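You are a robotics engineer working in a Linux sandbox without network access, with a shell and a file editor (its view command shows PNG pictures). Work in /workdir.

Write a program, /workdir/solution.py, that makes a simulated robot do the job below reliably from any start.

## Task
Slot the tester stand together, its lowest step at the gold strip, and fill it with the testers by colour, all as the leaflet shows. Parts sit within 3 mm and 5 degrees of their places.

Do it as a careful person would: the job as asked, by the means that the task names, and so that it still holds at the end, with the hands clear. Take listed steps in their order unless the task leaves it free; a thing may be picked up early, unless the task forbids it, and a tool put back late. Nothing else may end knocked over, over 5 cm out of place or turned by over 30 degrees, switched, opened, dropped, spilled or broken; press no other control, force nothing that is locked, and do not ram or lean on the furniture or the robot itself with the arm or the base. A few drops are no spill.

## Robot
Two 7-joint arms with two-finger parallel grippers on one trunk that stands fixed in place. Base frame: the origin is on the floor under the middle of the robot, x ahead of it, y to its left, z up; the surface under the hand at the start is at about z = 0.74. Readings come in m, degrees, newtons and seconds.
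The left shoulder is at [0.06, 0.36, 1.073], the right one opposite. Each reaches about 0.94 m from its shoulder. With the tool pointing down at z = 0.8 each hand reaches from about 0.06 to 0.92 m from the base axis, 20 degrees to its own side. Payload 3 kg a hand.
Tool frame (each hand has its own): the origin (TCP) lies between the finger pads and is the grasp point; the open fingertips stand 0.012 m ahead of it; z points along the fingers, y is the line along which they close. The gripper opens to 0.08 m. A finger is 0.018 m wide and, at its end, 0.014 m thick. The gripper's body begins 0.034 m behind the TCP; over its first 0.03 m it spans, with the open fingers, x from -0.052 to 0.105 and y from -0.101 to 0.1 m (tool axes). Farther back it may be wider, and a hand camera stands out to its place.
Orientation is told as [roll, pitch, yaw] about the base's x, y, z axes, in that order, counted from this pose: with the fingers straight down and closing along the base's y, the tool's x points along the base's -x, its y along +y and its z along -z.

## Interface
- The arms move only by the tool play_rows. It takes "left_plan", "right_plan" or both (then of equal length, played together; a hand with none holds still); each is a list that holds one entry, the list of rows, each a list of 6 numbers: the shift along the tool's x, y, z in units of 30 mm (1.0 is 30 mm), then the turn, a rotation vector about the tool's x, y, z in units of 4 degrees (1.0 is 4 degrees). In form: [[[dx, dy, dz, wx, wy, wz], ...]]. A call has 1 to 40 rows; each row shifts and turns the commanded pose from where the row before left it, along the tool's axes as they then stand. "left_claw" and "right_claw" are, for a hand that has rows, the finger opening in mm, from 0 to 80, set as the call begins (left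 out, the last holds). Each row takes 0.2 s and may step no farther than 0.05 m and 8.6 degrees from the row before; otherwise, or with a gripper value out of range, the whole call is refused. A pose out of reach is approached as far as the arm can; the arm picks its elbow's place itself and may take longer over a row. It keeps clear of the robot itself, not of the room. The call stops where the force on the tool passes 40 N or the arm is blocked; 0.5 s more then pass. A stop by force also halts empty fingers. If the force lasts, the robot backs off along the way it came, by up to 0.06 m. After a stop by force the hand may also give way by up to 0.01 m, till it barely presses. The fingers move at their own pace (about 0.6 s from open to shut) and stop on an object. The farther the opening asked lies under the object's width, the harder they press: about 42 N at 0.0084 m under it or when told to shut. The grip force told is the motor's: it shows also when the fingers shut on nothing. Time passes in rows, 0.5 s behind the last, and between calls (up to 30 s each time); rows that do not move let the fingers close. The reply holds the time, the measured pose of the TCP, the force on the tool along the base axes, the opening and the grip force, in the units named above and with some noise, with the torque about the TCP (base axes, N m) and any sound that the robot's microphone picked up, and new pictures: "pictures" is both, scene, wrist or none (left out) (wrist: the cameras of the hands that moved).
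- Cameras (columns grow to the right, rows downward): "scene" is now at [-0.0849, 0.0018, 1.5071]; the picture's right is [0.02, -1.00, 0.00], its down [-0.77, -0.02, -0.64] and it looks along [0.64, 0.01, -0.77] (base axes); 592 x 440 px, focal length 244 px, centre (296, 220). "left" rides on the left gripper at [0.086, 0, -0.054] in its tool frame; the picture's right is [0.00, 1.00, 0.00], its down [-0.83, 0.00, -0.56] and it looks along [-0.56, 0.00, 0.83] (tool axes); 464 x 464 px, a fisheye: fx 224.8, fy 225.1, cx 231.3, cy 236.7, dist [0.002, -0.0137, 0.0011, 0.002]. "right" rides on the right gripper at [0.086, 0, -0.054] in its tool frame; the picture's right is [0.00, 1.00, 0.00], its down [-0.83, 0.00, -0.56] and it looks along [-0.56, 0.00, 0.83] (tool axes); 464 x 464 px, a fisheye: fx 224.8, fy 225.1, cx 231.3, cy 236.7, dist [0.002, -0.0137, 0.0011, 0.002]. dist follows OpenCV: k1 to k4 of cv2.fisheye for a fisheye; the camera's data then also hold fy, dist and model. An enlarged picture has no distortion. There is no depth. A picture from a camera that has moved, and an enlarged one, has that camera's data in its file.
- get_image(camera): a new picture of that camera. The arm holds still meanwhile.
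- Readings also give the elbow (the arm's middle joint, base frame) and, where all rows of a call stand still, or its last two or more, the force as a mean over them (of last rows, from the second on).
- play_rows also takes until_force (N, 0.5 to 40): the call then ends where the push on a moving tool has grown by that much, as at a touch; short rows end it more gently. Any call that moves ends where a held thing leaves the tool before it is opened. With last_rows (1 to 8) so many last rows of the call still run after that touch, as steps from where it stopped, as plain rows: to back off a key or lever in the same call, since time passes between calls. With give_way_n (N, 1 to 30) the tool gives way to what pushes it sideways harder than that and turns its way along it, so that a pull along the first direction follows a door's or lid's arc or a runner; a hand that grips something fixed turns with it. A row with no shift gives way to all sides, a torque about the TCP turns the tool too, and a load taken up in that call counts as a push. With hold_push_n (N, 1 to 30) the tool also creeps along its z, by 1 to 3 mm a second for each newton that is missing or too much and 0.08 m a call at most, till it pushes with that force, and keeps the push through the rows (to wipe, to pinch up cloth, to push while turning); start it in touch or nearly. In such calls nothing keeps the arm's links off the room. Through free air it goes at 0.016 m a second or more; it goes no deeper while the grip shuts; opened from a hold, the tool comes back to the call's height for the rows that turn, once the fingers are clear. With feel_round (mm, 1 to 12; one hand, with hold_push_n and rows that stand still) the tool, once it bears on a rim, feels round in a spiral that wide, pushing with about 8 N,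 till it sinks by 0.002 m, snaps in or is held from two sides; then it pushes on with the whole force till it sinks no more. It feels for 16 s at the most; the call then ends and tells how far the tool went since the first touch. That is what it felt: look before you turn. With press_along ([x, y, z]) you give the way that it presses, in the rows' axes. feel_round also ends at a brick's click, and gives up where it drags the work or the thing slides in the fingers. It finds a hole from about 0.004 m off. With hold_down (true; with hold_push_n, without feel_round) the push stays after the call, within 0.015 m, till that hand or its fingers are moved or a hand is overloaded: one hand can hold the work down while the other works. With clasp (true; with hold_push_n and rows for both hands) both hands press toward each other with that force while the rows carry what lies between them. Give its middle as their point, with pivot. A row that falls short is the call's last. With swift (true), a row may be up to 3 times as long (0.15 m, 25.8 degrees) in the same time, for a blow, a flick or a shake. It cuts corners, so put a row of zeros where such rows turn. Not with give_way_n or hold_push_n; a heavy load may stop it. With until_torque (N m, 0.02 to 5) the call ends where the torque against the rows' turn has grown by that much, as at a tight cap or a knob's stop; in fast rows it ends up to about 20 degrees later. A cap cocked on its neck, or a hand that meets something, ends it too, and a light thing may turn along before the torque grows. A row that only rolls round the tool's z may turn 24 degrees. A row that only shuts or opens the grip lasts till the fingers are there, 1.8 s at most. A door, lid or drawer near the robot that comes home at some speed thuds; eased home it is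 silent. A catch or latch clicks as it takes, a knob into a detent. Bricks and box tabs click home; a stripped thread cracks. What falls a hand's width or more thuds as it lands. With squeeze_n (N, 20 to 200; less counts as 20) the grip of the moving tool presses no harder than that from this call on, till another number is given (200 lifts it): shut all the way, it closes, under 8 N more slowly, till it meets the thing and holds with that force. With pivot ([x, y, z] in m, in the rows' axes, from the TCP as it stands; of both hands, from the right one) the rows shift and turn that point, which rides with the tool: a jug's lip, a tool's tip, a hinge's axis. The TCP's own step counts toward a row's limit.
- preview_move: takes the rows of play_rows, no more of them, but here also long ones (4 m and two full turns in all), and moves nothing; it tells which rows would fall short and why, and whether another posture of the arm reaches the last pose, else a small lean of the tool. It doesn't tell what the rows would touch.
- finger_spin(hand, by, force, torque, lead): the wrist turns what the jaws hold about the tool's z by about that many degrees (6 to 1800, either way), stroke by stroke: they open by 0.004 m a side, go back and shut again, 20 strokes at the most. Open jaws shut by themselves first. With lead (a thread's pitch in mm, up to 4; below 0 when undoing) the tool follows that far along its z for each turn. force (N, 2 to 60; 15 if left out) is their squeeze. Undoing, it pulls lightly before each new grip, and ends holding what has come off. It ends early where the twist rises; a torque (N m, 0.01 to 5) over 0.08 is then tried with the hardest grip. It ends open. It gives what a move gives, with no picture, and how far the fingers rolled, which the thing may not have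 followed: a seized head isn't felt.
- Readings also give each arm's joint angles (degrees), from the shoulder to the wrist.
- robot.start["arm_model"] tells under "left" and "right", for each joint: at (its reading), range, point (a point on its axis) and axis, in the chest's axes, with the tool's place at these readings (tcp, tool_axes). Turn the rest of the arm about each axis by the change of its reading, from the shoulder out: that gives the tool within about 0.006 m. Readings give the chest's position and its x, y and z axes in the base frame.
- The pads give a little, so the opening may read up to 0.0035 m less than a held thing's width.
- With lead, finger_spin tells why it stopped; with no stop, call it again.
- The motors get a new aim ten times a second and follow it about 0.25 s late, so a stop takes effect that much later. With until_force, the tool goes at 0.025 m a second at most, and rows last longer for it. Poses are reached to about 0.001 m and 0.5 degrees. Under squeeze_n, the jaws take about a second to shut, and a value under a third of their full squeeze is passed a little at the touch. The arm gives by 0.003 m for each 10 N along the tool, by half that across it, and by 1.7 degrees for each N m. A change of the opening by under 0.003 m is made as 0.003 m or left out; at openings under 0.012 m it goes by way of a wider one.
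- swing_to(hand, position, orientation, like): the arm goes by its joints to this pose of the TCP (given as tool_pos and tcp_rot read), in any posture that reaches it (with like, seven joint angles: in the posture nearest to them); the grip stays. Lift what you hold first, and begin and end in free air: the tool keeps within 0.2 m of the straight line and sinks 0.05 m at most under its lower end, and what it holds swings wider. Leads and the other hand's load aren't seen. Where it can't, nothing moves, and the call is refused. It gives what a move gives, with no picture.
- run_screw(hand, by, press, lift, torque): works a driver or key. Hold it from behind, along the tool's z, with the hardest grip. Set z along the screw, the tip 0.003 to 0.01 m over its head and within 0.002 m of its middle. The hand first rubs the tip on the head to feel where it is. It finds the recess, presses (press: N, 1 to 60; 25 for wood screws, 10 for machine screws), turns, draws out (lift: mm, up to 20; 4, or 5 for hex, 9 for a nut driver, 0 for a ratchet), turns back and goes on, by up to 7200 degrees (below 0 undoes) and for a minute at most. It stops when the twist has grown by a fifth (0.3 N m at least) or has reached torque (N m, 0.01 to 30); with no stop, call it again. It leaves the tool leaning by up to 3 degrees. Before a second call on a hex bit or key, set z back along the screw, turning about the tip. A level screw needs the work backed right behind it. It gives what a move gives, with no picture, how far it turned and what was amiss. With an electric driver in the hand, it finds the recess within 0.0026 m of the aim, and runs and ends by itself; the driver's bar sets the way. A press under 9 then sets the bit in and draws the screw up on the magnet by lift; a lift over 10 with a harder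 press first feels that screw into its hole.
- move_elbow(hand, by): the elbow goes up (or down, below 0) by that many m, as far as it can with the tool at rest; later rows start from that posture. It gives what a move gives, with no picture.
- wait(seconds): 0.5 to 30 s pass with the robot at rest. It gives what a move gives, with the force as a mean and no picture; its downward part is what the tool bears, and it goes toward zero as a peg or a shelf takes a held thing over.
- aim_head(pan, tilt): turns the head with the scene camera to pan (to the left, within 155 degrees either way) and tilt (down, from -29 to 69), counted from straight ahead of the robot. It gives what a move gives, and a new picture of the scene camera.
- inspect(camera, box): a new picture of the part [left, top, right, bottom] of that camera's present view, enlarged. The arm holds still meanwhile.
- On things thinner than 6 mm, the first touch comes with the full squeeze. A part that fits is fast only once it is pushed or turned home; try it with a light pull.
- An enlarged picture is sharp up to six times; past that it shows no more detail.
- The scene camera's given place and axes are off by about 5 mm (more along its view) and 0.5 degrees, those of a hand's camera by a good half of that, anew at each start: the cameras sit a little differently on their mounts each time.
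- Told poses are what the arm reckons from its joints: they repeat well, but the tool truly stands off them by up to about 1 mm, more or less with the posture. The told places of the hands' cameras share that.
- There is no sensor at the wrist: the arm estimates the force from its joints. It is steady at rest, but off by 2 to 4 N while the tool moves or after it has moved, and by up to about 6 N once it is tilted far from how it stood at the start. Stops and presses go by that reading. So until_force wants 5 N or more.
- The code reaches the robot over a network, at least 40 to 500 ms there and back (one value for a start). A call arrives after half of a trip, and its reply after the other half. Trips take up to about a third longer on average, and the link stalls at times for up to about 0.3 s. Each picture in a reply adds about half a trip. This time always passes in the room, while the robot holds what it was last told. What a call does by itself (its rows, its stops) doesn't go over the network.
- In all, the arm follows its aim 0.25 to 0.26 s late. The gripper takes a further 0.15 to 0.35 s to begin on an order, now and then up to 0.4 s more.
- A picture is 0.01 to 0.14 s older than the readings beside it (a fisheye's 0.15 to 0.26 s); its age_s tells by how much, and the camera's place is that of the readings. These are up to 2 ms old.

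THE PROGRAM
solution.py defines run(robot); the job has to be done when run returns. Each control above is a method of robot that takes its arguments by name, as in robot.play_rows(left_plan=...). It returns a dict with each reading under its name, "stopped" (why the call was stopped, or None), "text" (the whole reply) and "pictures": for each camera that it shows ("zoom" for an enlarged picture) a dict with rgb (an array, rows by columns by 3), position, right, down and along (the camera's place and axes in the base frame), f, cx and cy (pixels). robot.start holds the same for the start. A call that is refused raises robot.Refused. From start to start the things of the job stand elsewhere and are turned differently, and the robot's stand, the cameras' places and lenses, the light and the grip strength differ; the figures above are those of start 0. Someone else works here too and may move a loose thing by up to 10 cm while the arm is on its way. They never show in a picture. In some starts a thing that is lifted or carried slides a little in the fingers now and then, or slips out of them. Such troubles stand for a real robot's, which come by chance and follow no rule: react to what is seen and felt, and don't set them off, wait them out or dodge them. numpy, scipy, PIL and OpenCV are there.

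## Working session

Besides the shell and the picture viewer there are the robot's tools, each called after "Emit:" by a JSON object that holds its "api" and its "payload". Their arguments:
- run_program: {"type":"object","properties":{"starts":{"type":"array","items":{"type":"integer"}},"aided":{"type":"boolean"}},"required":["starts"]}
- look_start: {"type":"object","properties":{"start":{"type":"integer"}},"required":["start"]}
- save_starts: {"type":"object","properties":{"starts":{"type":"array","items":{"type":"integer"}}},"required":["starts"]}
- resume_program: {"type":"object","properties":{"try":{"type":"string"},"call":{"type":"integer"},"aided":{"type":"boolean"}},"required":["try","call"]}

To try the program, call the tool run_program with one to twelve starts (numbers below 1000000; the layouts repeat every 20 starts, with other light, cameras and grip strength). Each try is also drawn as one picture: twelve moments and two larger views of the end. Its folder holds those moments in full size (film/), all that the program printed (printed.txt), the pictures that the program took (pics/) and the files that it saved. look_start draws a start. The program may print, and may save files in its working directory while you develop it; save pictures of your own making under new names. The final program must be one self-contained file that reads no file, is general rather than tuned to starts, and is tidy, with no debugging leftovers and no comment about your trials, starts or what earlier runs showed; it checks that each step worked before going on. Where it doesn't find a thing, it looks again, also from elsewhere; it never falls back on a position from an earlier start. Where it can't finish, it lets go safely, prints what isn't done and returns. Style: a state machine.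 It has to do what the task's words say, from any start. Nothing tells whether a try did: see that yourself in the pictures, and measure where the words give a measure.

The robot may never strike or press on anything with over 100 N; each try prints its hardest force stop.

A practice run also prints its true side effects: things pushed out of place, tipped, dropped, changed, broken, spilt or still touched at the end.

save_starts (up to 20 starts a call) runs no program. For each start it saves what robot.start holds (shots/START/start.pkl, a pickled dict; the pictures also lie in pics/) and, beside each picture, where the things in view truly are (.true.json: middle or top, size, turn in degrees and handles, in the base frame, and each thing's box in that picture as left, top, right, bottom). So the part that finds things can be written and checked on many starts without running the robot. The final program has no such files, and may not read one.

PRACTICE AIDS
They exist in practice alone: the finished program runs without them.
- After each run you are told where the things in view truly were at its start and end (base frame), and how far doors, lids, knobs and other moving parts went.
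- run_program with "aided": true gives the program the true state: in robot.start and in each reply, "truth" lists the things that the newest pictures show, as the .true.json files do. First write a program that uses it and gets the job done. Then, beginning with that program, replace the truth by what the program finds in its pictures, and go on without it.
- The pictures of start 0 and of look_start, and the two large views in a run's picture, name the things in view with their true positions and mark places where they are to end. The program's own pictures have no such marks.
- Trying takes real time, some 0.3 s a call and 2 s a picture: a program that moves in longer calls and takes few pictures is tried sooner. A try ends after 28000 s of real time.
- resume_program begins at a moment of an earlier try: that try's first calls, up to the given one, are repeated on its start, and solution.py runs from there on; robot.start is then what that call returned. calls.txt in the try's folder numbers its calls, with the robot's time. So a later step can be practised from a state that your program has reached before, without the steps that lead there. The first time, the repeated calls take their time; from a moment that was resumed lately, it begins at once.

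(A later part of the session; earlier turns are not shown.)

```bash
cd /workdir && cat src/30_kinematics.py
```

```text
# ---------------------------------------------------------------------------------------------------
# The hand and the arm as geometry
# ---------------------------------------------------------------------------------------------------

DOWN = turn(y=180)  # the tool with its fingers straight down, closing along y, its camera toward -x
PALM = [box(-18, 18, -101, 101, -105, -34), box(-52, -18, -17, 17, -81, -45)]
CAMERA_AND_WRIST = [box(75, 110, -13, 13, -81, -47), box(18, 85, -13, 13, -102, -72), cylinder(90, -150, -108)]


def fingers(opening):
    return [box(-9, 9, side * opening / 2, side * (opening / 2 + thickness), *span)
            for side in (-1, 1) for thickness, span in ((14.5, (-12, 12)), (21, (-22, -12)), (26, (-34, -22)))]


@cache
def hand_skin(opening):
    return np.concatenate([solid.skin(7) for solid in fingers(opening)] + [solid.skin(12) for solid in PALM + CAMERA_AND_WRIST])


def tool_pose(position, yaw=0.0, lean=0.0):
    """The tool pointing down, turned by yaw, with the hand leaning toward its camera's side."""
    return shift(*position) @ turn(z=yaw) @ turn(y=-lean) @ DOWN


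class Chain:
    """An arm's joints; works on many postures at once."""
    LIMB_RADIUS = 68

    def __init__(self, model, chest):
        self.rest = np.array(model["at"], float)
        self.axes = unit(model["axis"]) @ chest[:3, :3].T
        self.points = apply(chest, np.array(model["point"]) * 1000)
        self.low, self.high = np.array(model["range"], float).T
        axes = Rotation.from_matrix(np.array(model["tool_axes"]).T).as_matrix()
        self.tool = chest @ frame(np.array(model["tcp"]) * 1000, axes)
        self.shoulder = self.points[0]
        self.upper_arm = cylinder(165, -90, 340).moved(frame(self.shoulder))  # the room that the robot keeps free round it

    def forward(self, joints):
        """The tool's poses, and each joint's axis and point."""
        pose = np.tile(np.eye(4), (len(joints), 1, 1))
        axes, points = [], []
        for axis, point, angle in zip(self.axes, self.points, np.radians(joints - self.rest).T):
            axes.append(pose[:, :3, :3] @ axis)
            points.append(pose[:, :3, :3] @ point + pose[:, :3, 3])
            step = np.tile(np.eye(4), (len(joints), 1, 1))
            step[:, :3, :3] = Rotation.from_rotvec(angle[:, None] * axis).as_matrix()
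            step[:, :3, 3] = point - step[:, :3, :3] @ point
            pose = pose @ step
        return pose @ self.tool, np.stack(axes, 1), np.stack(points, 1)

    def limbs(self, joints):
        """The middles of balls that fill the forearm and the wrist."""
        _, _, points = self.forward(joints)
        return points[:, 3, None] + (points[:, 4] - points[:, 3])[:, None] * np.linspace(0, 1, 7)[:, None]

    def first_guess(self, poses):
        """Elbow-up postures that face the poses, with the last joint turned to suit them."""
        offset = poses[:, :3, 3] - 200 * poses[:, :3, 2] - self.shoulder
        joints = np.tile([0.0, 25, 0, 95, 0, 60, 0], (len(poses), 1))
        joints[:, 0] = np.degrees(np.arctan2(offset[:, 1], offset[:, 0])) * np.sign(self.axes[0, 2])
        tools, axes, _ = self.forward(joints)
        across = np.cross(tools[:, :3, 1], poses[:, :3, 1])
        roll = np.degrees(np.arctan2((across * axes[:, 6]).sum(1), (tools[:, :3, 1] * poses[:, :3, 1]).sum(1)))
        middle = (self.low[6] + self.high[6]) / 2
        joints[:, 6] = (roll - middle + 180) % 360 - 180 + middle
        return joints

    def solve(self, poses, guess=None):
        """Postures for the poses, upright or near the guess, and the room left to the joints' ends (below 0 if out of reach)."""
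        poses = np.asarray(poses)
        joints = self.first_guess(poses) if guess is None else np.array(np.broadcast_to(guess, (len(poses), 7)))
        low = np.maximum(self.low, [-180, -180, -180, 30, -180, -180, -360])
        upright = np.array([0, 0, 0.25, 0, 0.05, 0, 0]) * (guess is None)
        for step in range(30):
            tools, axes, points = self.forward(joints)
            twist = Rotation.from_matrix(poses[:, :3, :3] @ tools[:, :3, :3].transpose(0, 2, 1)).as_rotvec()
            error = np.c_[(poses[:, :3, 3] - tools[:, :3, 3]) / 300, twist]
            jacobian = np.concatenate([np.cross(axes, tools[:, None, :3, 3] - points) / 300, axes], 2)
            solver = jacobian @ np.linalg.inv(jacobian.transpose(0, 2, 1) @ jacobian + 0.002 * np.eye(6))
            crowding = np.maximum(low + 25 - joints, 0) - np.maximum(joints + 25 - self.high, 0)
            wish = np.radians(0.8 * crowding - upright * joints)[..., None] * (step < 24)
            change = wish + solver @ (error[..., None] - jacobian.transpose(0, 2, 1) @ wish)
            joints += np.clip(np.degrees(change[..., 0]), -20, 20)
        room = np.minimum(joints - low, self.high - joints).min(1)
        return joints, np.where(np.abs(error).max(1) < 0.003, room, -99.0)
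```

```bash
cd /workdir; ls; ls src dev; wc -l src/*.py; cat dev/build.sh; cat dev/sum.sh; cat dev/lg.sh
```

```text
dev
pics
runs
shots
solution.py
src
start0
tmp
dev:
build.sh
dbg.py
drop.py
drop2.py
exp1.py
exp2.py
exp3.py
knock.py
lg.sh
lib0.py
log.py
mont.py
ortho.py
parts_only.py
resume.sh
shelves_only.py
stand.py
stop1.py
sum.sh
truth.py

src:
00_head.py
10_shapes.py
20_vision.py
25_finding.py
30_kinematics.py
40_arms.py
50_world.py
60_planning.py
70_job.py
    99 src/00_head.py
   233 src/10_shapes.py
   239 src/20_vision.py
   164 src/25_finding.py
    87 src/30_kinematics.py
   132 src/40_arms.py
   361 src/50_world.py
   247 src/60_planning.py
   460 src/70_job.py
  2022 total
#!/bin/bash
# usage: build.sh [extra dev files...]
cd /workdir; cat src/*.py "$@" > solution.py; python3 -c "import ast;ast.parse(open('solution.py').read())" && wc -l solution.py
#!/bin/bash
# summary of the logs of run NNN
for d in /workdir/runs/$1_*; do echo "== $(basename $d) $(tail -1 $d/log.txt | cut -c1-12)"; grep -E "${2:-SLIDE.*False|SLID |SEATED.*(q 0.[0-4]|h ([4-9]|[0-9][0-9]))|HOLD|STOP the force on the tool passed|left the|STATE (failed|recover|search|draw|set_aside)|REFUSED|Traceback|Error|False *(near)?$|heard|sound|thud}" $d/log.txt | cut -c1-${3:-170} | head -${4:-25}; done
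#!/bin/bash
# lg.sh RUN START FROM TO [width]: the log between two calls
awk -v a=$3 -v b=$4 '{n=substr($2,2)+0} n>=a && n<=b' /workdir/runs/$1_start$2/log.txt | sed 's/stops so far: [0-9]*, the hardest at [0-9]* N//; s/  */ /g' | cut -c1-${5:-150}
```

```bash
cd /workdir; cat src/00_head.py src/10_shapes.py src/50_world.py
```

```text
"""Slot the tester stand together and fill it with the testers, as its leaflet shows.

The job runs as a state machine (class Job). Things are found by their colours and then measured by
fitting their edges in the pictures; each one is measured again in the fingers and in its seat.
Lengths are in millimetres and angles in degrees; a pose is a 4 x 4 matrix in the base frame.
"""
from dataclasses import dataclass
from functools import cache, cached_property

import cv2
import numpy as np
from scipy.optimize import least_squares
from scipy.spatial import cKDTree
from scipy.spatial.transform import Rotation

TABLE_Z = 740.0


# ---------------------------------------------------------------------------------------------------
# Poses
# ---------------------------------------------------------------------------------------------------

def frame(position=(0, 0, 0), axes=None):
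    pose = np.eye(4)
    pose[:3, 3] = position
    if axes is not None:
        pose[:3, :3] = axes
    return pose


def shift(x=0.0, y=0.0, z=0.0):
    return frame((x, y, z))


def turn(x=0.0, y=0.0, z=0.0):
    """A turn by a rotation vector."""
    return frame(axes=Rotation.from_rotvec([x, y, z], degrees=True).as_matrix())


def nudge(change):
    """The pose for six numbers: a shift and a rotation vector."""
    return shift(*change[:3]) @ turn(*change[3:6])


def change_of(pose):
    """The six numbers of a pose; the reverse of nudge."""
    return np.r_[pose[:3, 3], Rotation.from_matrix(pose[:3, :3]).as_rotvec(degrees=True)]


def inverse(pose):
    return frame(-pose[:3, :3].T @ pose[:3, 3], pose[:3, :3].T)


def apply(pose, points):
    return np.asarray(points, float) @ pose[:3, :3].T + pose[:3, 3]


def yaw_of(pose):
    """How far a pose is turned about the vertical, judged by its y axis."""
    return np.degrees(np.arctan2(-pose[0, 1], pose[1, 1]))


def tilt_of(pose):
    return np.degrees(np.arccos(np.clip(pose[2, 2], -1, 1)))


def raised(pose, height):
    return shift(z=height) @ pose


def distance(a, b):
    return float(np.linalg.norm(a[:3, 3] - b[:3, 3]))


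def angle_between(a, b):
    return float(np.linalg.norm(change_of(inverse(a) @ b)[3:]))


def unit(vectors):
    vectors = np.asarray(vectors, float)
    return vectors / np.maximum(np.linalg.norm(vectors, axis=-1, keepdims=True), 1e-9)


def grid(*axes):
    return np.stack(np.meshgrid(*axes, indexing="ij"), -1).reshape(-1, len(axes))


def slab(x0, x1, y0, y1, z, step=22):
    return grid(*[np.linspace(a, b, int((b - a) / step) + 1) for a, b in ((x0, x1), (y0, y1))], [z])


def circle(radius, count=24, centre=(0, 0)):
    angles = np.arange(count) * 2 * np.pi / count
    return np.c_[np.cos(angles), np.sin(angles)] * radius + centre


def rectangle(x0, x1, y0, y1):
    return np.array([(x0, y0), (x1, y0), (x1, y1), (x0, y1)], float)


# ---------------------------------------------------------------------------------------------------
# Shapes: edges for the cameras, solids for hiding and for keeping clear
# ---------------------------------------------------------------------------------------------------

@dataclass
class Solid:
    """A box, its upright edges rounded by radius (a cylinder where it has no width of its own)."""
    pose: np.ndarray
    half: np.ndarray
    radius: float = 0.0

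    def moved(self, pose):
        return Solid(pose @ self.pose, self.half, self.radius)

    @property
    def extent(self):
        return self.half + (self.radius, self.radius, 0)

    def distance(self, points):
        excess = np.abs((points - self.pose[:3, 3]) @ self.pose[:3, :3]) - self.half
        x, y, z = excess[..., 0], excess[..., 1], excess[..., 2]
        side = np.hypot(np.maximum(x, 0), np.maximum(y, 0)) + np.minimum(np.maximum(x, y), 0) - self.radius
        return np.hypot(np.maximum(side, 0), np.maximum(z, 0)) + np.minimum(np.maximum(side, z), 0)

    def hides(self, eye, points, grow=0.0):
        """Which of the points lie behind this solid as seen from eye."""
        start = (eye - self.pose[:3, 3]) @ self.pose[:3, :3]
        ray = (points - eye) @ self.pose[:3, :3]
        ray = np.where(np.abs(ray) < 1e-9, 1e-9, ray)
        near, far = (-self.extent - grow - start) / ray, (self.extent + grow - start) / ray
        enter, leave = np.minimum(near, far).max(-1), np.maximum(near, far).min(-1)
        return (enter < leave) & (enter < 1) & (leave > 0)

    def skin(self, step):
        """Points all over the surface."""
        points = grid(*[np.linspace(-e, e, int(np.ceil(2 * e / step)) + 1) for e in self.extent])
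        points = points[(np.abs(points) > self.extent - 1e-6).any(1)]
        if self.radius:
            points[:, :2] *= np.minimum(1, self.radius / np.maximum(np.hypot(*points[:, :2].T), 1e-6))[:, None]
        return apply(self.pose, points)


def box(x0, x1, y0, y1, z0, z1):
    low, high = np.array([x0, y0, z0], float), np.array([x1, y1, z1], float)
    return Solid(frame((low + high) / 2), np.abs(high - low) / 2)


def cylinder(radius, z0, z1):
    return Solid(shift(z=(z0 + z1) / 2), np.array([0, 0, abs(z1 - z0) / 2]), radius)


def moved(solids, pose):
    return [solid.moved(pose) for solid in solids]


def clearance(points, solids):
    """The least distance from each set of points (last axis but one) to the solids."""
    least = np.full(points.shape[:-2], 200.0)
    low, high = points.reshape(-1, 3).min(0), points.reshape(-1, 3).max(0)
    for solid in solids:
        reach = np.abs(solid.pose[:3, :3]) @ solid.extent + 60
        if (solid.pose[:3, 3] > low - reach).all() and (solid.pose[:3, 3] < high + reach).all():
            least = np.minimum(least, solid.distance(points).min(-1))
    return least


class Shape:
    """A flat-faced part. Each edge sample is a point, a tangent and the normals of its two faces."""

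    def __init__(self, solids=()):
        self.solids = list(solids)
        self.samples = np.zeros((0, 4, 3))

    def line(self, a, b, face, other_face, step=4.0, least=1):
        a, b = np.array(a, float), np.array(b, float)
        count = max(least, int(np.linalg.norm(b - a) / step))
        shares = (np.arange(count) + 1) / (count + 1) if least > 1 else (np.arange(count) + 0.5) / count
        rows = [(a + share * (b - a), unit(b - a), face, other_face) for share in shares]
        self.samples = np.concatenate([self.samples, np.array(rows, float)])

    def prism(self, outline, low, high, upright=False):
        """An anticlockwise outline in x, y drawn out along z, or (upright) one in x, z drawn out along y."""
        order = [0, 2, 1] if upright else [0, 1, 2]
        outline = np.array(outline, float)
        sides = np.roll(outline, -1, 0) - outline
        normals = np.c_[unit(sides[:, ::-1] * (1, -1)), np.zeros(len(sides))][:, order]
        axis = np.eye(3)[2][order]
        for i, (corner, side) in enumerate(zip(outline, sides)):
            ends = [np.r_[corner, level][order] for level in (low, high)]
            self.line(*ends, normals[i - 1], normals[i], step=3.0, least=4)
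            if np.hypot(*side) > 4:
                for end, face in zip(ends, (-axis, axis)):
                    self.line(end, end + np.r_[side, 0][order], normals[i], face)
        return self

    def rim(self, outline, z, up=1):
        """The outline of an opening or an inlay in a level face."""
        for a, b in zip(outline, np.roll(outline, -1, 0)):
            self.line((*a, z), (*b, z), (0, 0, up), (0, 0, up), step=3.0)
        return self

    def add(self, other, pose):
        samples = other.samples @ pose[:3, :3].T
        samples[:, 0] += pose[:3, 3]
        self.samples = np.concatenate([self.samples, samples])
        self.solids += moved(other.solids, pose)
        return self

    def edges(self, eye):
        """Points and tangents of the edges that show from eye."""
        points, tangents = self.samples[:, 0], self.samples[:, 1]
        facing = np.einsum("nk,nfk->nf", unit(eye - points), self.samples[:, 2:])
        grazing = (facing.min(1) > 0) & (facing.min(1) < 0.06)
        seen = (facing.max(1) > 0.01) & ~grazing
        for solid in self.solids:
            seen &= ~solid.hides(eye, points + 0.3 * self.samples[:, 2:].sum(1), grow=-0.1)
        return points[seen], tangents[seen]

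    @cached_property
    def skin(self):
        return np.concatenate([solid.skin(10) for solid in self.solids])

    def overlaps(self, pose, solids):
        """Whether a good share of the part, at that pose, would lie inside the solids."""
        core = 0.9 * self.skin + 0.1 * self.skin.mean(0)
        return np.mean(clearance(apply(pose, core)[:, None], solids) < 0) > 0.15


class Turned(Shape):
    """A round part, by its outline of (radius, z) from the foot up; its colour changes at the heights in bands."""

    def __init__(self, outline, bands, solids):
        super().__init__(solids)
        self.outline, self.bands = np.array(outline, float), bands
        self.radius, self.height = self.outline.max(0)

    def edges(self, eye):
        corners, sides = self.outline[:-1], np.diff(self.outline, axis=0)
        bearing, span = np.arctan2(eye[1], eye[0]), np.hypot(*eye[:2])
        slant = sides[:, 1] * corners[:, 0] + sides[:, 0] * (eye[2] - corners[:, 1])
        limbs = np.arccos(np.clip(slant / np.maximum(sides[:, 1] * span, 1e-6), -1, 1))  # how far round each side shows
        samples = [(0, 0, 0, 0, 0, 0)]  # radius, z and angle, and the tangent outward, upward and round
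        for index, (corner, side, limb) in enumerate(zip(corners, sides, limbs)):
            count = int(np.hypot(*side) / 2.5 + 0.3) * (0.2 < limb < np.pi - 0.2)
            samples += [(*(corner + side * (k + 0.5) / count), way * limb, *unit(side), 0) for k in range(count) for way in (-1, 1)]
            first, last = sorted((limbs[index - 1], limb))
            first = 0.0 if corner[1] in self.bands else first
            count = int((last - first) * corner[0] / 1.5 + 0.5)
            samples += [(*corner, way * (first + (last - first) * (k + 0.5) / count), 0, 0, 1) for k in range(count) for way in (-1, 1)]
        radius, z, angle, outward, upward, around = np.array(samples[1:]).T
        cos, sin = np.cos(bearing + angle), np.sin(bearing + angle)
        points = np.c_[radius * cos, radius * sin, z]
        tangents = np.c_[outward * cos - around * sin, outward * sin + around * cos, upward]
        rays = points[:, None] + unit(eye - points)[:, None] * np.arange(1, 90, 1.5)[:, None]
        inside = np.interp(rays[..., 2], self.outline[:, 1], self.outline[:, 0]) - np.hypot(rays[..., 0], rays[..., 1])
        seen = inside.max(1) < 0.2
        return points[seen], tangents[seen]


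CHAMFER = 1.5
CHEEK_X = 108.3  # how far each cheek stands from the stand's middle
STEPS = ((-73, 20), (-15, 52), (43, 84))  # middle and height of the cheek's steps


def tab(middle, width, foot, height):
    """The outline of a chamfered tab, from right to left."""
    right, left, top, ease = middle + width / 2, middle - width / 2, foot + height, CHAMFER
    return [(right, foot), (right, top - ease), (right - ease, top), (left + ease, top), (left, top - ease), (left, foot)]


def notch(middle, width, mouth, depth):
    """The outline of a notch with a chamfered mouth, from right to left; it opens upward if depth > 0."""
    right, left, ease = middle + width / 2, middle - width / 2, np.sign(depth) * CHAMFER
    return [(right + CHAMFER, mouth), (right, mouth - ease), (right, mouth - depth),
            (left, mouth - depth), (left, mouth - ease), (left - CHAMFER, mouth)]


def make_cheek():
    """x runs from the low front to the post at the back; z = 0 is the shoulder above the tenon."""
    outline = [(-102, 0), (-80, 0), (-80, -12.5), (-78.5, -14), (78.5, -14), (80, -12.5), (80, 0), (102, 0), (102, 135)]
    outline += notch(87, 7, 135, 22) + [(72, 135)]
    solids = [box(-80, 80, -4.5, 4.5, -14, 0), box(72, 102, -4.5, 4.5, 0, 135)]
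    for middle, height in STEPS[::-1]:
        outline += [(middle + 29, height)] + (notch(5, 7, height, 20) if height == 52 else [])
        outline += tab(middle, 20, height, 12) + [(middle - 29, height)]
        solids += [box(middle - 29, middle + 29, -4.5, 4.5, 0, height),
                   box(middle - 10, middle + 10, -4.5, 4.5, height, height + 11)]
    return Shape(solids).prism(outline, -4.5, 4.5, upright=True)


def make_board(height, notch_depth):
    """The brace or the sign, standing on its notched edge."""
    outline = [(-125, 0)] + notch(-CHEEK_X, 10, 0, -notch_depth)[::-1] + notch(CHEEK_X, 10, 0, -notch_depth)[::-1]
    outline += [(125, 0), (125, height), (-125, height)]
    return Shape([box(-125, 125, -3, 3, 0, height)]).prism(outline, -3, 3, upright=True)


def make_shelf(pockets, radius):
    shape = Shape([box(-125, 125, -27, 27, 0, 12)]).prism(rectangle(-125, 125, -27, 27), 0, 12)
    for x in (-CHEEK_X, CHEEK_X):
        hole = rectangle(x - 5, x + 5, -10.5, 10.5)
        shape.rim(hole, 12).rim(hole, 0, up=-1)
    for x in pockets:
        shape.rim(circle(radius, 32, (x, 0)), 12)
    return shape


def make_plinth():
    """z = 0 is the top; the gold strip runs along the front, at -y."""
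    shape = Shape([box(-135, 135, -112, 112, -26, 0)]).prism(rectangle(-135, 135, -112, 112), -26, 0)
    for x in (-CHEEK_X, CHEEK_X):
        shape.rim(rectangle(x - 5, x + 5, -75.5, 85.5), 0)
    shape.rim(rectangle(-90, 90, -110, -100), 0)
    x, y, z = shape.samples[:, 0].T
    shape.samples = shape.samples[(y > -111) | (abs(x) > 94) | (z < -1)]  # the strip outshines the edge beside it
    return shape


BOTTLE_POCKETS, POT_POCKETS = (-75, -25, 25, 75), (-64.1, 0, 64.1)
PLINTH, CHEEK, BRACE, SIGN = make_plinth(), make_cheek(), make_board(40, 20), make_board(110, 14)
BOTTLE_SHELF, POT_SHELF = make_shelf(BOTTLE_POCKETS, 14.85), make_shelf(POT_POCKETS, 21)
BOTTLE = [(0, 0), (13.1, 0), (13.8, 0.7), (13.8, 51.5), (9.5, 57), (9.5, 58)]
SPRAY = Turned(BOTTLE + [(9.5, 69.2), (9.6, 87), (8.6, 88), (0, 88)], (58, 69.2), [cylinder(14, 0, 55), cylinder(9.5, 55, 88)])
DROPPER = Turned(BOTTLE + [(9.5, 70), (5.1, 70), (5.1, 77), (5.8, 84), (5.2, 88.3), (2.5, 89.2), (0, 89.2)], (58, 70),
                 [cylinder(14, 0, 55), cylinder(9.5, 55, 70), cylinder(6, 70, 89)])
POT = Turned([(0, 0), (18.7, 0), (20.2, 1.5), (20.2, 40), (19.2, 41), (0, 41)], (), [cylinder(20, 0, 41)])
RACK = Shape([box(-135, 135, -95, 95, -20, 0)]).prism(rectangle(-135, 135, -95, 95), -20, 0)
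RACK_SLOTS = ((CHEEK, shift(y=75)), (CHEEK, shift(y=25)), (BRACE, shift(0, -25, -14)), (SIGN, shift(0, -75, -14)))

LEAFLET_FACE = turn(y=30)
LEAFLET = Shape([box(0, 195, -212, 212, 0, 4), box(35, 195, -212, 212, 0, 45)])
LEAFLET.add(Shape([box(0, 4, -212, 212, 0, 304)]).prism(rectangle(0, 4, -212, 212), 0, 304), LEAFLET_FACE)

# ---------------------------------------------------------------------------------------------------
# The things of the job, and where they are
# ---------------------------------------------------------------------------------------------------
< truncated lines 337-436 >
... its end; then the rest of the tenon is sure to fit.
    entry = (corner_first(4, 20, 4), corner_first(4, 8, 4), corner_first(-1.2, 8, 4), corner_first(-1.2, 7, 0))
    cheeks = tuple(Thing(f"{side} cheek", CHEEK, None, cheek_grips, (0,), shift(x, 5) @ turn(z=90), 14, 10, (plinth,), entry)
                   for side, x in (("left", -CHEEK_X), ("right", CHEEK_X)))
    brace_grips = [Grip(tool_pose((-50, 0, 30), 0, lean), 6, 24, abs(lean) / 50) for lean in (0, 12, -10)]
    brace_grips += [Grip(shift(-70, side * 10.2, 20) @ turn(x=-side * 90) @ DOWN, 40, 54, lying=True) for side in (1, -1)]
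    brace = Thing("cross brace", BRACE, None, brace_grips, (0, 180), shift(0, 10, 12), 40, 16, cheeks)
    sign_grips = [Grip(tool_pose((-55, 0, 89), 0, 20), 6, 24)]
    sign = Thing("header sign", SIGN, None, sign_grips, (0, 180), shift(0, 92, 99), 36, 10, cheeks)
    shelves = []
    for name, (middle, height) in zip(("pot shelf", "middle shelf", "top shelf"), STEPS):
        shape, webs = (POT_SHELF, (-32, 32)) if name == "pot shelf" else (BOTTLE_SHELF, (0, -50, 50))
        grips = [Grip(tool_pose((x, 0, 17.2), 90), 26.5, 35, abs(x) / 100) for x in webs]
        shelves.append(Thing(name, shape, shelf_looks(shape), grips, (0, 180), shift(0, middle + 5, height), 12, 8, cheeks))
    return [*cheeks, brace, *shelves, sign]


def tester_grips(shape):
    """By the cap from above; on its side, aslant by the cap to stand it up, or by the body to lay it elsewhere."""
    (height, width), slants = ((31, 39.5), (36, 48)) if shape is POT else ((69.5, 18.5), (45, 55))
    grips = [Grip(tool_pose((x, 0, height), 0, lean), width, width + 13, cost)
             for x, lean, cost in ((0, 20, 0), (0, 28, 0.2), (0, 10, 0.25), (0, 0, 0.5), (-5, 45, 1.6), (0, -35, 1.6))]
    grips += [Grip(tool_pose((-3, 0, height + (3 if shape is POT else 1)), 0, lean), width, width + 13, 0, True) for lean in slants]
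    body = 2 * shape.radius - 0.5
    from_side = [tool_pose((-3, 0, 0.35 * shape.height + 5), 0, 90) @ turn(z=roll) for roll in (0, 180)]
    grips += [Grip(tool, body, body + 13, 0, True) for tool in from_side]
    if shape is POT:
        grips += [Grip(tool_pose((0, 0, 20.5), 0, 90) @ turn(z=roll), 40.5, 54, 0.3, True) for roll in (90, -90)]
    return grips


def make_testers(shelves):
    """The testers, in the order in which they go in."""
    testers = []
    for (kind, shape, pockets, colours), shelf in zip(LEAFLET_ROWS, shelves[::-1]):
        for x, colour in zip(pockets, colours):
            materials = TESTER_MATERIALS.get(colour, colour)
            testers.append(Thing(f"{colour} {kind}", shape, tester_looks(shape, materials), tester_grips(shape),
                                 tuple(range(0, 360, 15)), shelf.seat @ shift(x, 0, POCKET_FLOOR), 12 - POCKET_FLOOR, 0, (shelf,),
                                 fallen=lying_looks(shape, materials)))
    return testers


class World:
    """What is known of the table, kept up to date from the pictures."""

    def __init__(self):
        self.plinth = Thing("plinth", PLINTH, PLINTH_LOOKS)
        self.rack = Thing("rack", RACK, RACK_LOOKS)
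        self.leaflet = Thing("leaflet", LEAFLET, LEAFLET_LOOKS)
        self.parts = make_parts(self.plinth)
        self.cheeks, self.brace, self.shelves, self.sign = self.parts[:2], self.parts[2], self.parts[3:6], self.parts[6]
        self.racked = [*self.cheeks, self.brace, self.sign]
        self.testers = make_testers(self.shelves)
        self.things = [self.plinth, self.rack, self.leaflet] + self.parts + self.testers
        self.table = None  # the outline of the table's top

    def children(self, parent):
        return [thing for thing in self.things if thing.parent is parent and thing.local is not None]

    def missing(self):
        return [thing for thing in self.things if thing.local is None]

    def unseated(self):
        return [thing for thing in self.parts + self.testers if thing.parent is not self.plinth]

    def waiting(self):
        """What is still to be seated, in order; a tester that was given up doesn't hold up the others."""
        return [thing for thing in self.unseated() if not (thing.is_round and thing.failures >= MOST_FAILURES)]

    def sought(self):
        """The thing that has to be found before the work goes on, or None: the next one, or one that was dropped."""
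        waiting = self.waiting()
        return next((thing for thing in waiting if thing.local is None and (thing is waiting[0] or thing.grip)), None)

    def held(self):
        return [thing for thing in self.things if isinstance(thing.parent, Arm)]

    def note_losses(self):
        for thing in self.held():
            if thing.parent.is_empty:
                thing.forget()

    def frame_of(self, root):
        """The root with the flat parts that it bears."""
        return [root] + [child for child in self.children(root) if not child.is_round]

    def loose_testers(self):
        return [thing for thing in self.children(None) if thing.is_round]

    def solids(self, without=()):
        return [solid for thing in self.things if thing.local is not None and thing not in without
                for solid in moved(thing.shape.solids, thing.pose)]

    def on_table(self, points, margin):
        return all(cv2.pointPolygonTest(self.table, (float(x), float(y)), True) > margin for x, y, *_ in points)

    def area_round(self, pose, reach):
        return overlap(self.table, rectangle(-reach, reach, -reach, reach) + pose[:2, 3])

    def fit_group(self, members, root, views, prior, jumps=2):
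        """Measure the pose of root by the edges of members, which are root itself or things that it bears."""
        shape = Shape()
        for member in members:
            shape.add(member.shape, inverse(root.pose) @ member.pose)
        return fit_pose(shape, views, root.pose, prior, self.solids(members), jumps=jumps)

    def measure(self, thing, views, within=5.0):
        """Measure a thing that stands on the table, with all that it bears."""
        if thing.is_round:
            return fit_pose(thing.shape, views, thing.pose, (within, within, 0, 0, 0, 0), self.solids([thing]))
        return self.fit_group(self.frame_of(thing), thing, views, (within, within, 0, 0, 0, 1 + within / 5), 2 + (within > 10))

    def align(self, view):
        """Set a far camera right against the stand, for one picture."""
        fit = self.fit_group(self.frame_of(self.plinth), self.plinth, [view], (3, 3, 3, 0.1, 0.1, 0.2))
        if fit.quality > 0.5:
            view.pose = self.plinth.pose @ inverse(fit.pose) @ view.pose
        return view

    def measure_seat(self, thing, seat, view):
        """Where a thing's seat is, judged by the parts that take it."""
        members = thing.supports if thing.is_round else self.frame_of(self.plinth)
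        fit = self.fit_group(members, self.plinth, [view], (1.2, 1.2, 1.2, 0, 0, 0.3), jumps=1)
        return (fit.pose if fit.quality > 0.4 else self.plinth.pose) @ seat

    def measure_hold(self, thing, views):
        """Measure how a thing sits in the fingers; tells whether the pictures show it there."""
        arm, blockers, best = thing.parent, self.solids([thing]), None
        if arm.is_empty:
            return False
        start, pivot = arm.pose @ thing.grasped, inverse(thing.grasped)
        for drop, slide, twist in ((0, 1.2, 0.5), (6, 5, 2), (18, 5, 2), (6, 10, 14)):
            fit = fit_pose(thing.shape, views, raised(start, -drop), (slide, 1, slide, 0.5, twist, 0.5), blockers, pivot)
            if best is None or fit.beats(best):
                best = fit
            if best.quality > 0.85:
                break
        thing.set(best.pose, arm)
        square = thing.grip.squared(thing.local)
        if best.quality > 0.5 and (distance(best.pose, start) > 3 or angle_between(best.pose, start) > 1.5):
            thing.grasped = square
        if len(views) > 1:  # how it lies across the fingers is for the hand's own camera to tell
            across = (0, 0.8, 0, 0.2, 0, 0.2)
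            thing.set(fit_pose(thing.shape, views[:1], arm.pose @ square, across, blockers, inverse(square), jumps=1).pose, arm)
        return best.quality > 0.3

    def measure_seated(self, thing, views, seat):
        """Measure a thing that should be in its seat, but may be perched on it or lean out of it."""
        blockers, half = self.solids([thing]), thing.depth / 2
        fit = fit_pose(thing.shape, views, seat, (1.5, 1.5, 3, 1, 1, 1), blockers)
        others = []
        if fit.quality < 0.85:
            others += [fit_pose(thing.shape, views, raised(seat, half), (3, 3, half, 2, 3, 1), blockers, jumps=3)]
        if fit.quality < 0.6 and thing.is_round:
            others += [fit_pose(thing.shape, views, raised(seat, half) @ turn(*lean), (2, 2, 2, 5, 5, 0), blockers, jumps=3)
                       for lean in circle(20, 8)]
        other = max(others, key=lambda other: other.quality, default=fit)
        return other if other.beats(fit) else fit

    def note_perched(self, things, view):
        """Count seated things as loose again where they show lifted out of their seats; tells whether any does."""
        for thing in things:
            fit = self.measure_seated(thing, [view], thing.pose)
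            if fit.quality > 0.55 and not thing.is_seated_at(fit.pose):
                thing.set(fit.pose)
        return any(thing.parent is not self.plinth for thing in things)

    def find(self, thing, views, near=None, upright=False):
        """Look for a thing on the table, or on its part near a pose; tells whether it was found."""
        if thing in self.racked:
            return thing.local is not None
        area = self.table if near is None else self.area_round(near, 150)
        blockers = self.solids([thing] + self.children(thing))
        found = thing.looks.find(views, blockers, area)
        if thing.fallen and not upright and (not found or found[0][0] < 0.6):
            found += [(0.85 * merit, pose) for merit, pose in thing.fallen.find(views, blockers, area)]
        if thing in self.shelves:
            found = [(merit, pose) for merit, pose in found if shelf_kind(views, pose) is thing.shape]
        merit, pose = max(found, key=lambda item: item[0], default=(0, None))
        if merit < 0.3:
            return False
        thing.set(pose)
        if thing is self.rack:
            for part, (_, slot) in zip(self.racked, RACK_SLOTS):
                if part.local is None:
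                    part.parent, part.local = thing, slot
        return True

    def landings(self, thing):
        """Where to look for a thing that left the fingers, before the bare table is searched."""
        if thing.grip is None:
            return []
        if thing.is_round:
            seat = self.plinth.pose @ thing.seat
            return [seat] if distance(thing.lost_at, seat) < 150 else []
        return [thing.lost_at] + [self.rack.pose, self.plinth.pose] * (thing in self.racked)

    def find_dropped(self, thing, views, near):
        """Look for a thing at its seat, and for a flat part also near a pose; tells whether it was found."""
        blockers, area = self.solids([thing]), self.area_round(near, 250)
        fits = [self.measure_seated(thing, views, self.plinth.pose @ thing.seat)]
        if thing in self.racked:  # back in its slot, standing or lying flat
            slot = self.rack.pose @ RACK_SLOTS[self.racked.index(thing)][1]
            starts = [slot @ shift(along, 0, abs(along) / 2) @ turn(y=-along / 4) for along in (0, -15, 15)]
            for looks in board_looks(thing.shape, "sign black" if thing is self.sign else "wood"):
                starts += [pose for _, pose in looks.find(views, blockers, area)[:1]]
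            fits += [fit_pose(thing.shape, views, start, (8, 2, 4, 3, 3, 1), blockers, jumps=3) for start in starts]
        if thing in self.shelves:  # on the table, or askew on another shelf or on the stand
            starts = [pose for level in (0, 10, 25, 45, 70, 95, 115)
                      for _, pose in shelf_looks(thing.shape, level).find(views, blockers, area)[:2]]
            askew = [fit_pose(thing.shape, views, start, (8, 8, 6, 10, 4, 3), blockers, jumps=3) for start in starts]
            fits += [fit for fit in askew if fit.quality > 0.55 and not thing.shape.overlaps(fit.pose, blockers)]
        fit = max(fits, key=lambda fit: fit.quality * min(fit.count, 300))
        if fit.quality > 0.45:
            on_rack = clearance(apply(fit.pose, thing.shape.skin), moved(RACK.solids, self.rack.pose)) < 3
            thing.set(fit.pose, self.rack if on_rack else None)
        return fit.quality > 0.45

    def track(self, thing, view, least_shown=0.0):
        """Follow a thing that stands on the table in a new picture; tells whether the picture shows it."""
        fit = self.measure(thing, [view])
        if fit.count < 25 or fit.shown < least_shown:
            return False
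        if thing.is_lying:
            return self.find(thing, [view], near=thing.pose)
        if fit.quality < 0.6 and not thing.is_round:
            wide = self.measure(thing, [view], within=16)
            fit = wide if wide.beats(fit) else fit
        by_colour = thing.is_round and thing.pose[2, 3] < TABLE_Z + 20  # testers on the table differ by that alone
        if fit.quality > 0.5 and (not by_colour or thing.looks.score([view], fit.pose, self.solids([thing])) > 0.3):
            thing.set(fit.pose)
            return True
        if thing in (self.plinth, self.rack):
            return self.find_loaded(thing, [view], fit)
        if thing in self.racked:
            return fit.quality > 0.4
        return self.find(thing, [view], near=thing.pose, upright=fit.quality > 0.5)

    def find_loaded(self, thing, views, here):
        """Look all round its last place for the plinth or the rack, with what it bears; here is its fit at that place."""
        former, fits = thing.pose, []
        by_colour = thing.looks.find(views, self.solids([thing] + self.children(thing)), self.table)
        for start in [shift(*offset) @ former for offset in np.r_[circle(40, 6), circle(80, 12)]] + [pose for _, pose in by_colour]:
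            thing.set(start)
            fits.append(self.measure(thing, views, within=20))
        fit = max(fits, key=lambda fit: fit.quality ** 3 * fit.count)
        fit = fit if fit.quality > 0.55 and fit.beats(here) else here
        thing.set(fit.pose if fit.quality > 0.4 else former)
        return fit.quality > 0.4

    def track_around(self, point, view, target):
        """Follow the target and what stands near the point; tells whether the picture shows the target."""
        shown = self.track(target, view)
        for thing in self.children(None):
            if thing not in (target, self.leaflet) and np.linalg.norm(thing.pose[:2, 3] - point[:2]) < 200:
                self.track(thing, view, least_shown=0.7 if thing.is_round else 0.3)
        return shown
```

```bash
cd /workdir; sed -n 1,112p src/50_world.py
```

```text
# ---------------------------------------------------------------------------------------------------
# The things of the job, and where they are
# ---------------------------------------------------------------------------------------------------

# The leaflet's steps from the top one down, each from left to right as seen from the gold strip.
LEAFLET_ROWS = (
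    ("spray", SPRAY, BOTTLE_POCKETS, ("pink", "purple", "teal", "black")),
    ("dropper", DROPPER, BOTTLE_POCKETS, ("brown", "red", "orange", "blue")),
    ("pot", POT, POT_POCKETS, ("white", "yellow", "green")),
)
TESTER_MATERIALS = {"black": "black sign", "brown": "brown walnut"}
POCKET_FLOOR = 4
SEATED_WITHIN = 5.5  # the most that any point of a seated thing may seem to stand too high
UPRIGHT_WITHIN = 7   # and the most that it may seem to lean
MOST_FAILURES = 12   # for one thing


@dataclass
class Grip:
    tool: np.ndarray  # the tool's pose in the thing's frame
    width: float      # the gap between the fingers when they hold it
    opening: float    # the gap while they go round it
    cost: float = 0.0
    lying: bool = False  # whether it is for a thing on its side

    @property
    def release(self):
        return self.width + (6 if self.lying else 8)

    def squared(self, local):
        """A thing's pose in the fingers, set midway between the pads and square to them."""
        return nudge(change_of(local @ self.tool) * (1, 0, 1, 0, 1, 0)) @ inverse(self.tool)


@dataclass(eq=False)
class Thing:
    name: str
    shape: Shape
    looks: Looks = None
    grips: list = ()
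    turns: tuple = (0,)       # turns about its upright axis that leave it the same
    seat: np.ndarray = None   # its place on the plinth
    depth: float = 0.0        # how far it slides down into that place
    bite: float = 0.0         # the last stretch of that, over which it can no longer catch
    supports: tuple = ()      # the things that take it there
    entry: tuple = ()         # poses, counted from the seat, by which it goes in
    parent: object = None     # the plinth, the rack or the arm that bears it; None on the table
    local: np.ndarray = None  # its pose on the parent; None while it is not found
    fallen: Looks = None      # how a tester shows on its side
    grip: Grip = None         # how the fingers hold it
    grasped: np.ndarray = None  # its pose in the fingers when they shut, or after it last slid in them
    lost_at: np.ndarray = None  # its last pose before it went missing
    failures: int = 0         # steps with it that went wrong
    bad_tries: tuple = ()     # the arm, grip and turn of each of those
    catches: int = 0          # times that it caught on its way in

    @property
    def pose(self):
        return self.local if self.parent is None else self.parent.pose @ self.local

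    @property
    def is_round(self):
        return isinstance(self.shape, Turned)

    @property
    def is_lying(self):
        return tilt_of(self.pose) > 45

    @property
    def upright_grips(self):
        return [grip for grip in self.grips if not grip.lying]

    def set(self, pose, parent=None):
        self.parent, self.local = parent, pose if parent is None else inverse(parent.pose) @ pose

    def hold(self, arm, grip, pose):
        self.parent, self.grip = arm, grip
        self.local = self.grasped = grip.squared(inverse(arm.pose) @ pose)

    def forget(self):
        self.lost_at = self.pose
        self.parent = self.local = None

    def height_over(self, pose, goal):
        """How far the thing at pose stands over the goal, at its worst point."""
        points = np.zeros((1, 3)) if self.is_round else self.shape.skin
        return float((apply(pose, points) - apply(goal, points))[:, 2].max())

    def is_seated_at(self, pose):
        """Whether a thing that was put in its seat stands right at the measured pose."""
        return self.height_over(pose, self.pose) < SEATED_WITHIN and tilt_of(pose) < UPRIGHT_WITHIN


def corner_first(along, height, tilt):
    """A cheek tipped over the front corner of its tenon."""
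    return shift(along - 80, 0, height - 14) @ turn(y=-tilt) @ shift(80, 0, 14)


def make_parts(plinth):
    """The stand's parts, in the order in which they go on."""
    cheek_grips = [Grip(tool_pose((along, 0, height), yaw, lean), 9, 26, cost) for along, height, yaw, lean, cost in
                   ((31, 64, 0, 20, 0), (24, 70, 0, 11, 0.5), (24, 76, 0, 20, 1.2), (24, 76, 0, 30, 1.4), (24, 76, 180, -24, 1.6))]
    # The corner dips into the slot and slides up to its end; then the rest of the tenon is sure to fit.
    entry = (corner_first(4, 20, 4), corner_first(4, 8, 4), corner_first(-1.2, 8, 4), corner_first(-1.2, 7, 0))
    cheeks = tuple(Thing(f"{side} cheek", CHEEK, None, cheek_grips, (0,), shift(x, 5) @ turn(z=90), 14, 10, (plinth,), entry)
                   for side, x in (("left", -CHEEK_X), ("right", CHEEK_X)))
    brace_grips = [Grip(tool_pose((-50, 0, 30), 0, lean), 6, 24, abs(lean) / 50) for lean in (0, 12, -10)]
    brace_grips += [Grip(shift(-70, side * 10.2, 20) @ turn(x=-side * 90) @ DOWN, 40, 54, lying=True) for side in (1, -1)]
    brace = Thing("cross brace", BRACE, None, brace_grips, (0, 180), shift(0, 10, 12), 40, 16, cheeks)
    sign_grips = [Grip(tool_pose((-55, 0, 89), 0, 20), 6, 24)]
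    sign = Thing("header sign", SIGN, None, sign_grips, (0, 180), shift(0, 92, 99), 36, 10, cheeks)
```

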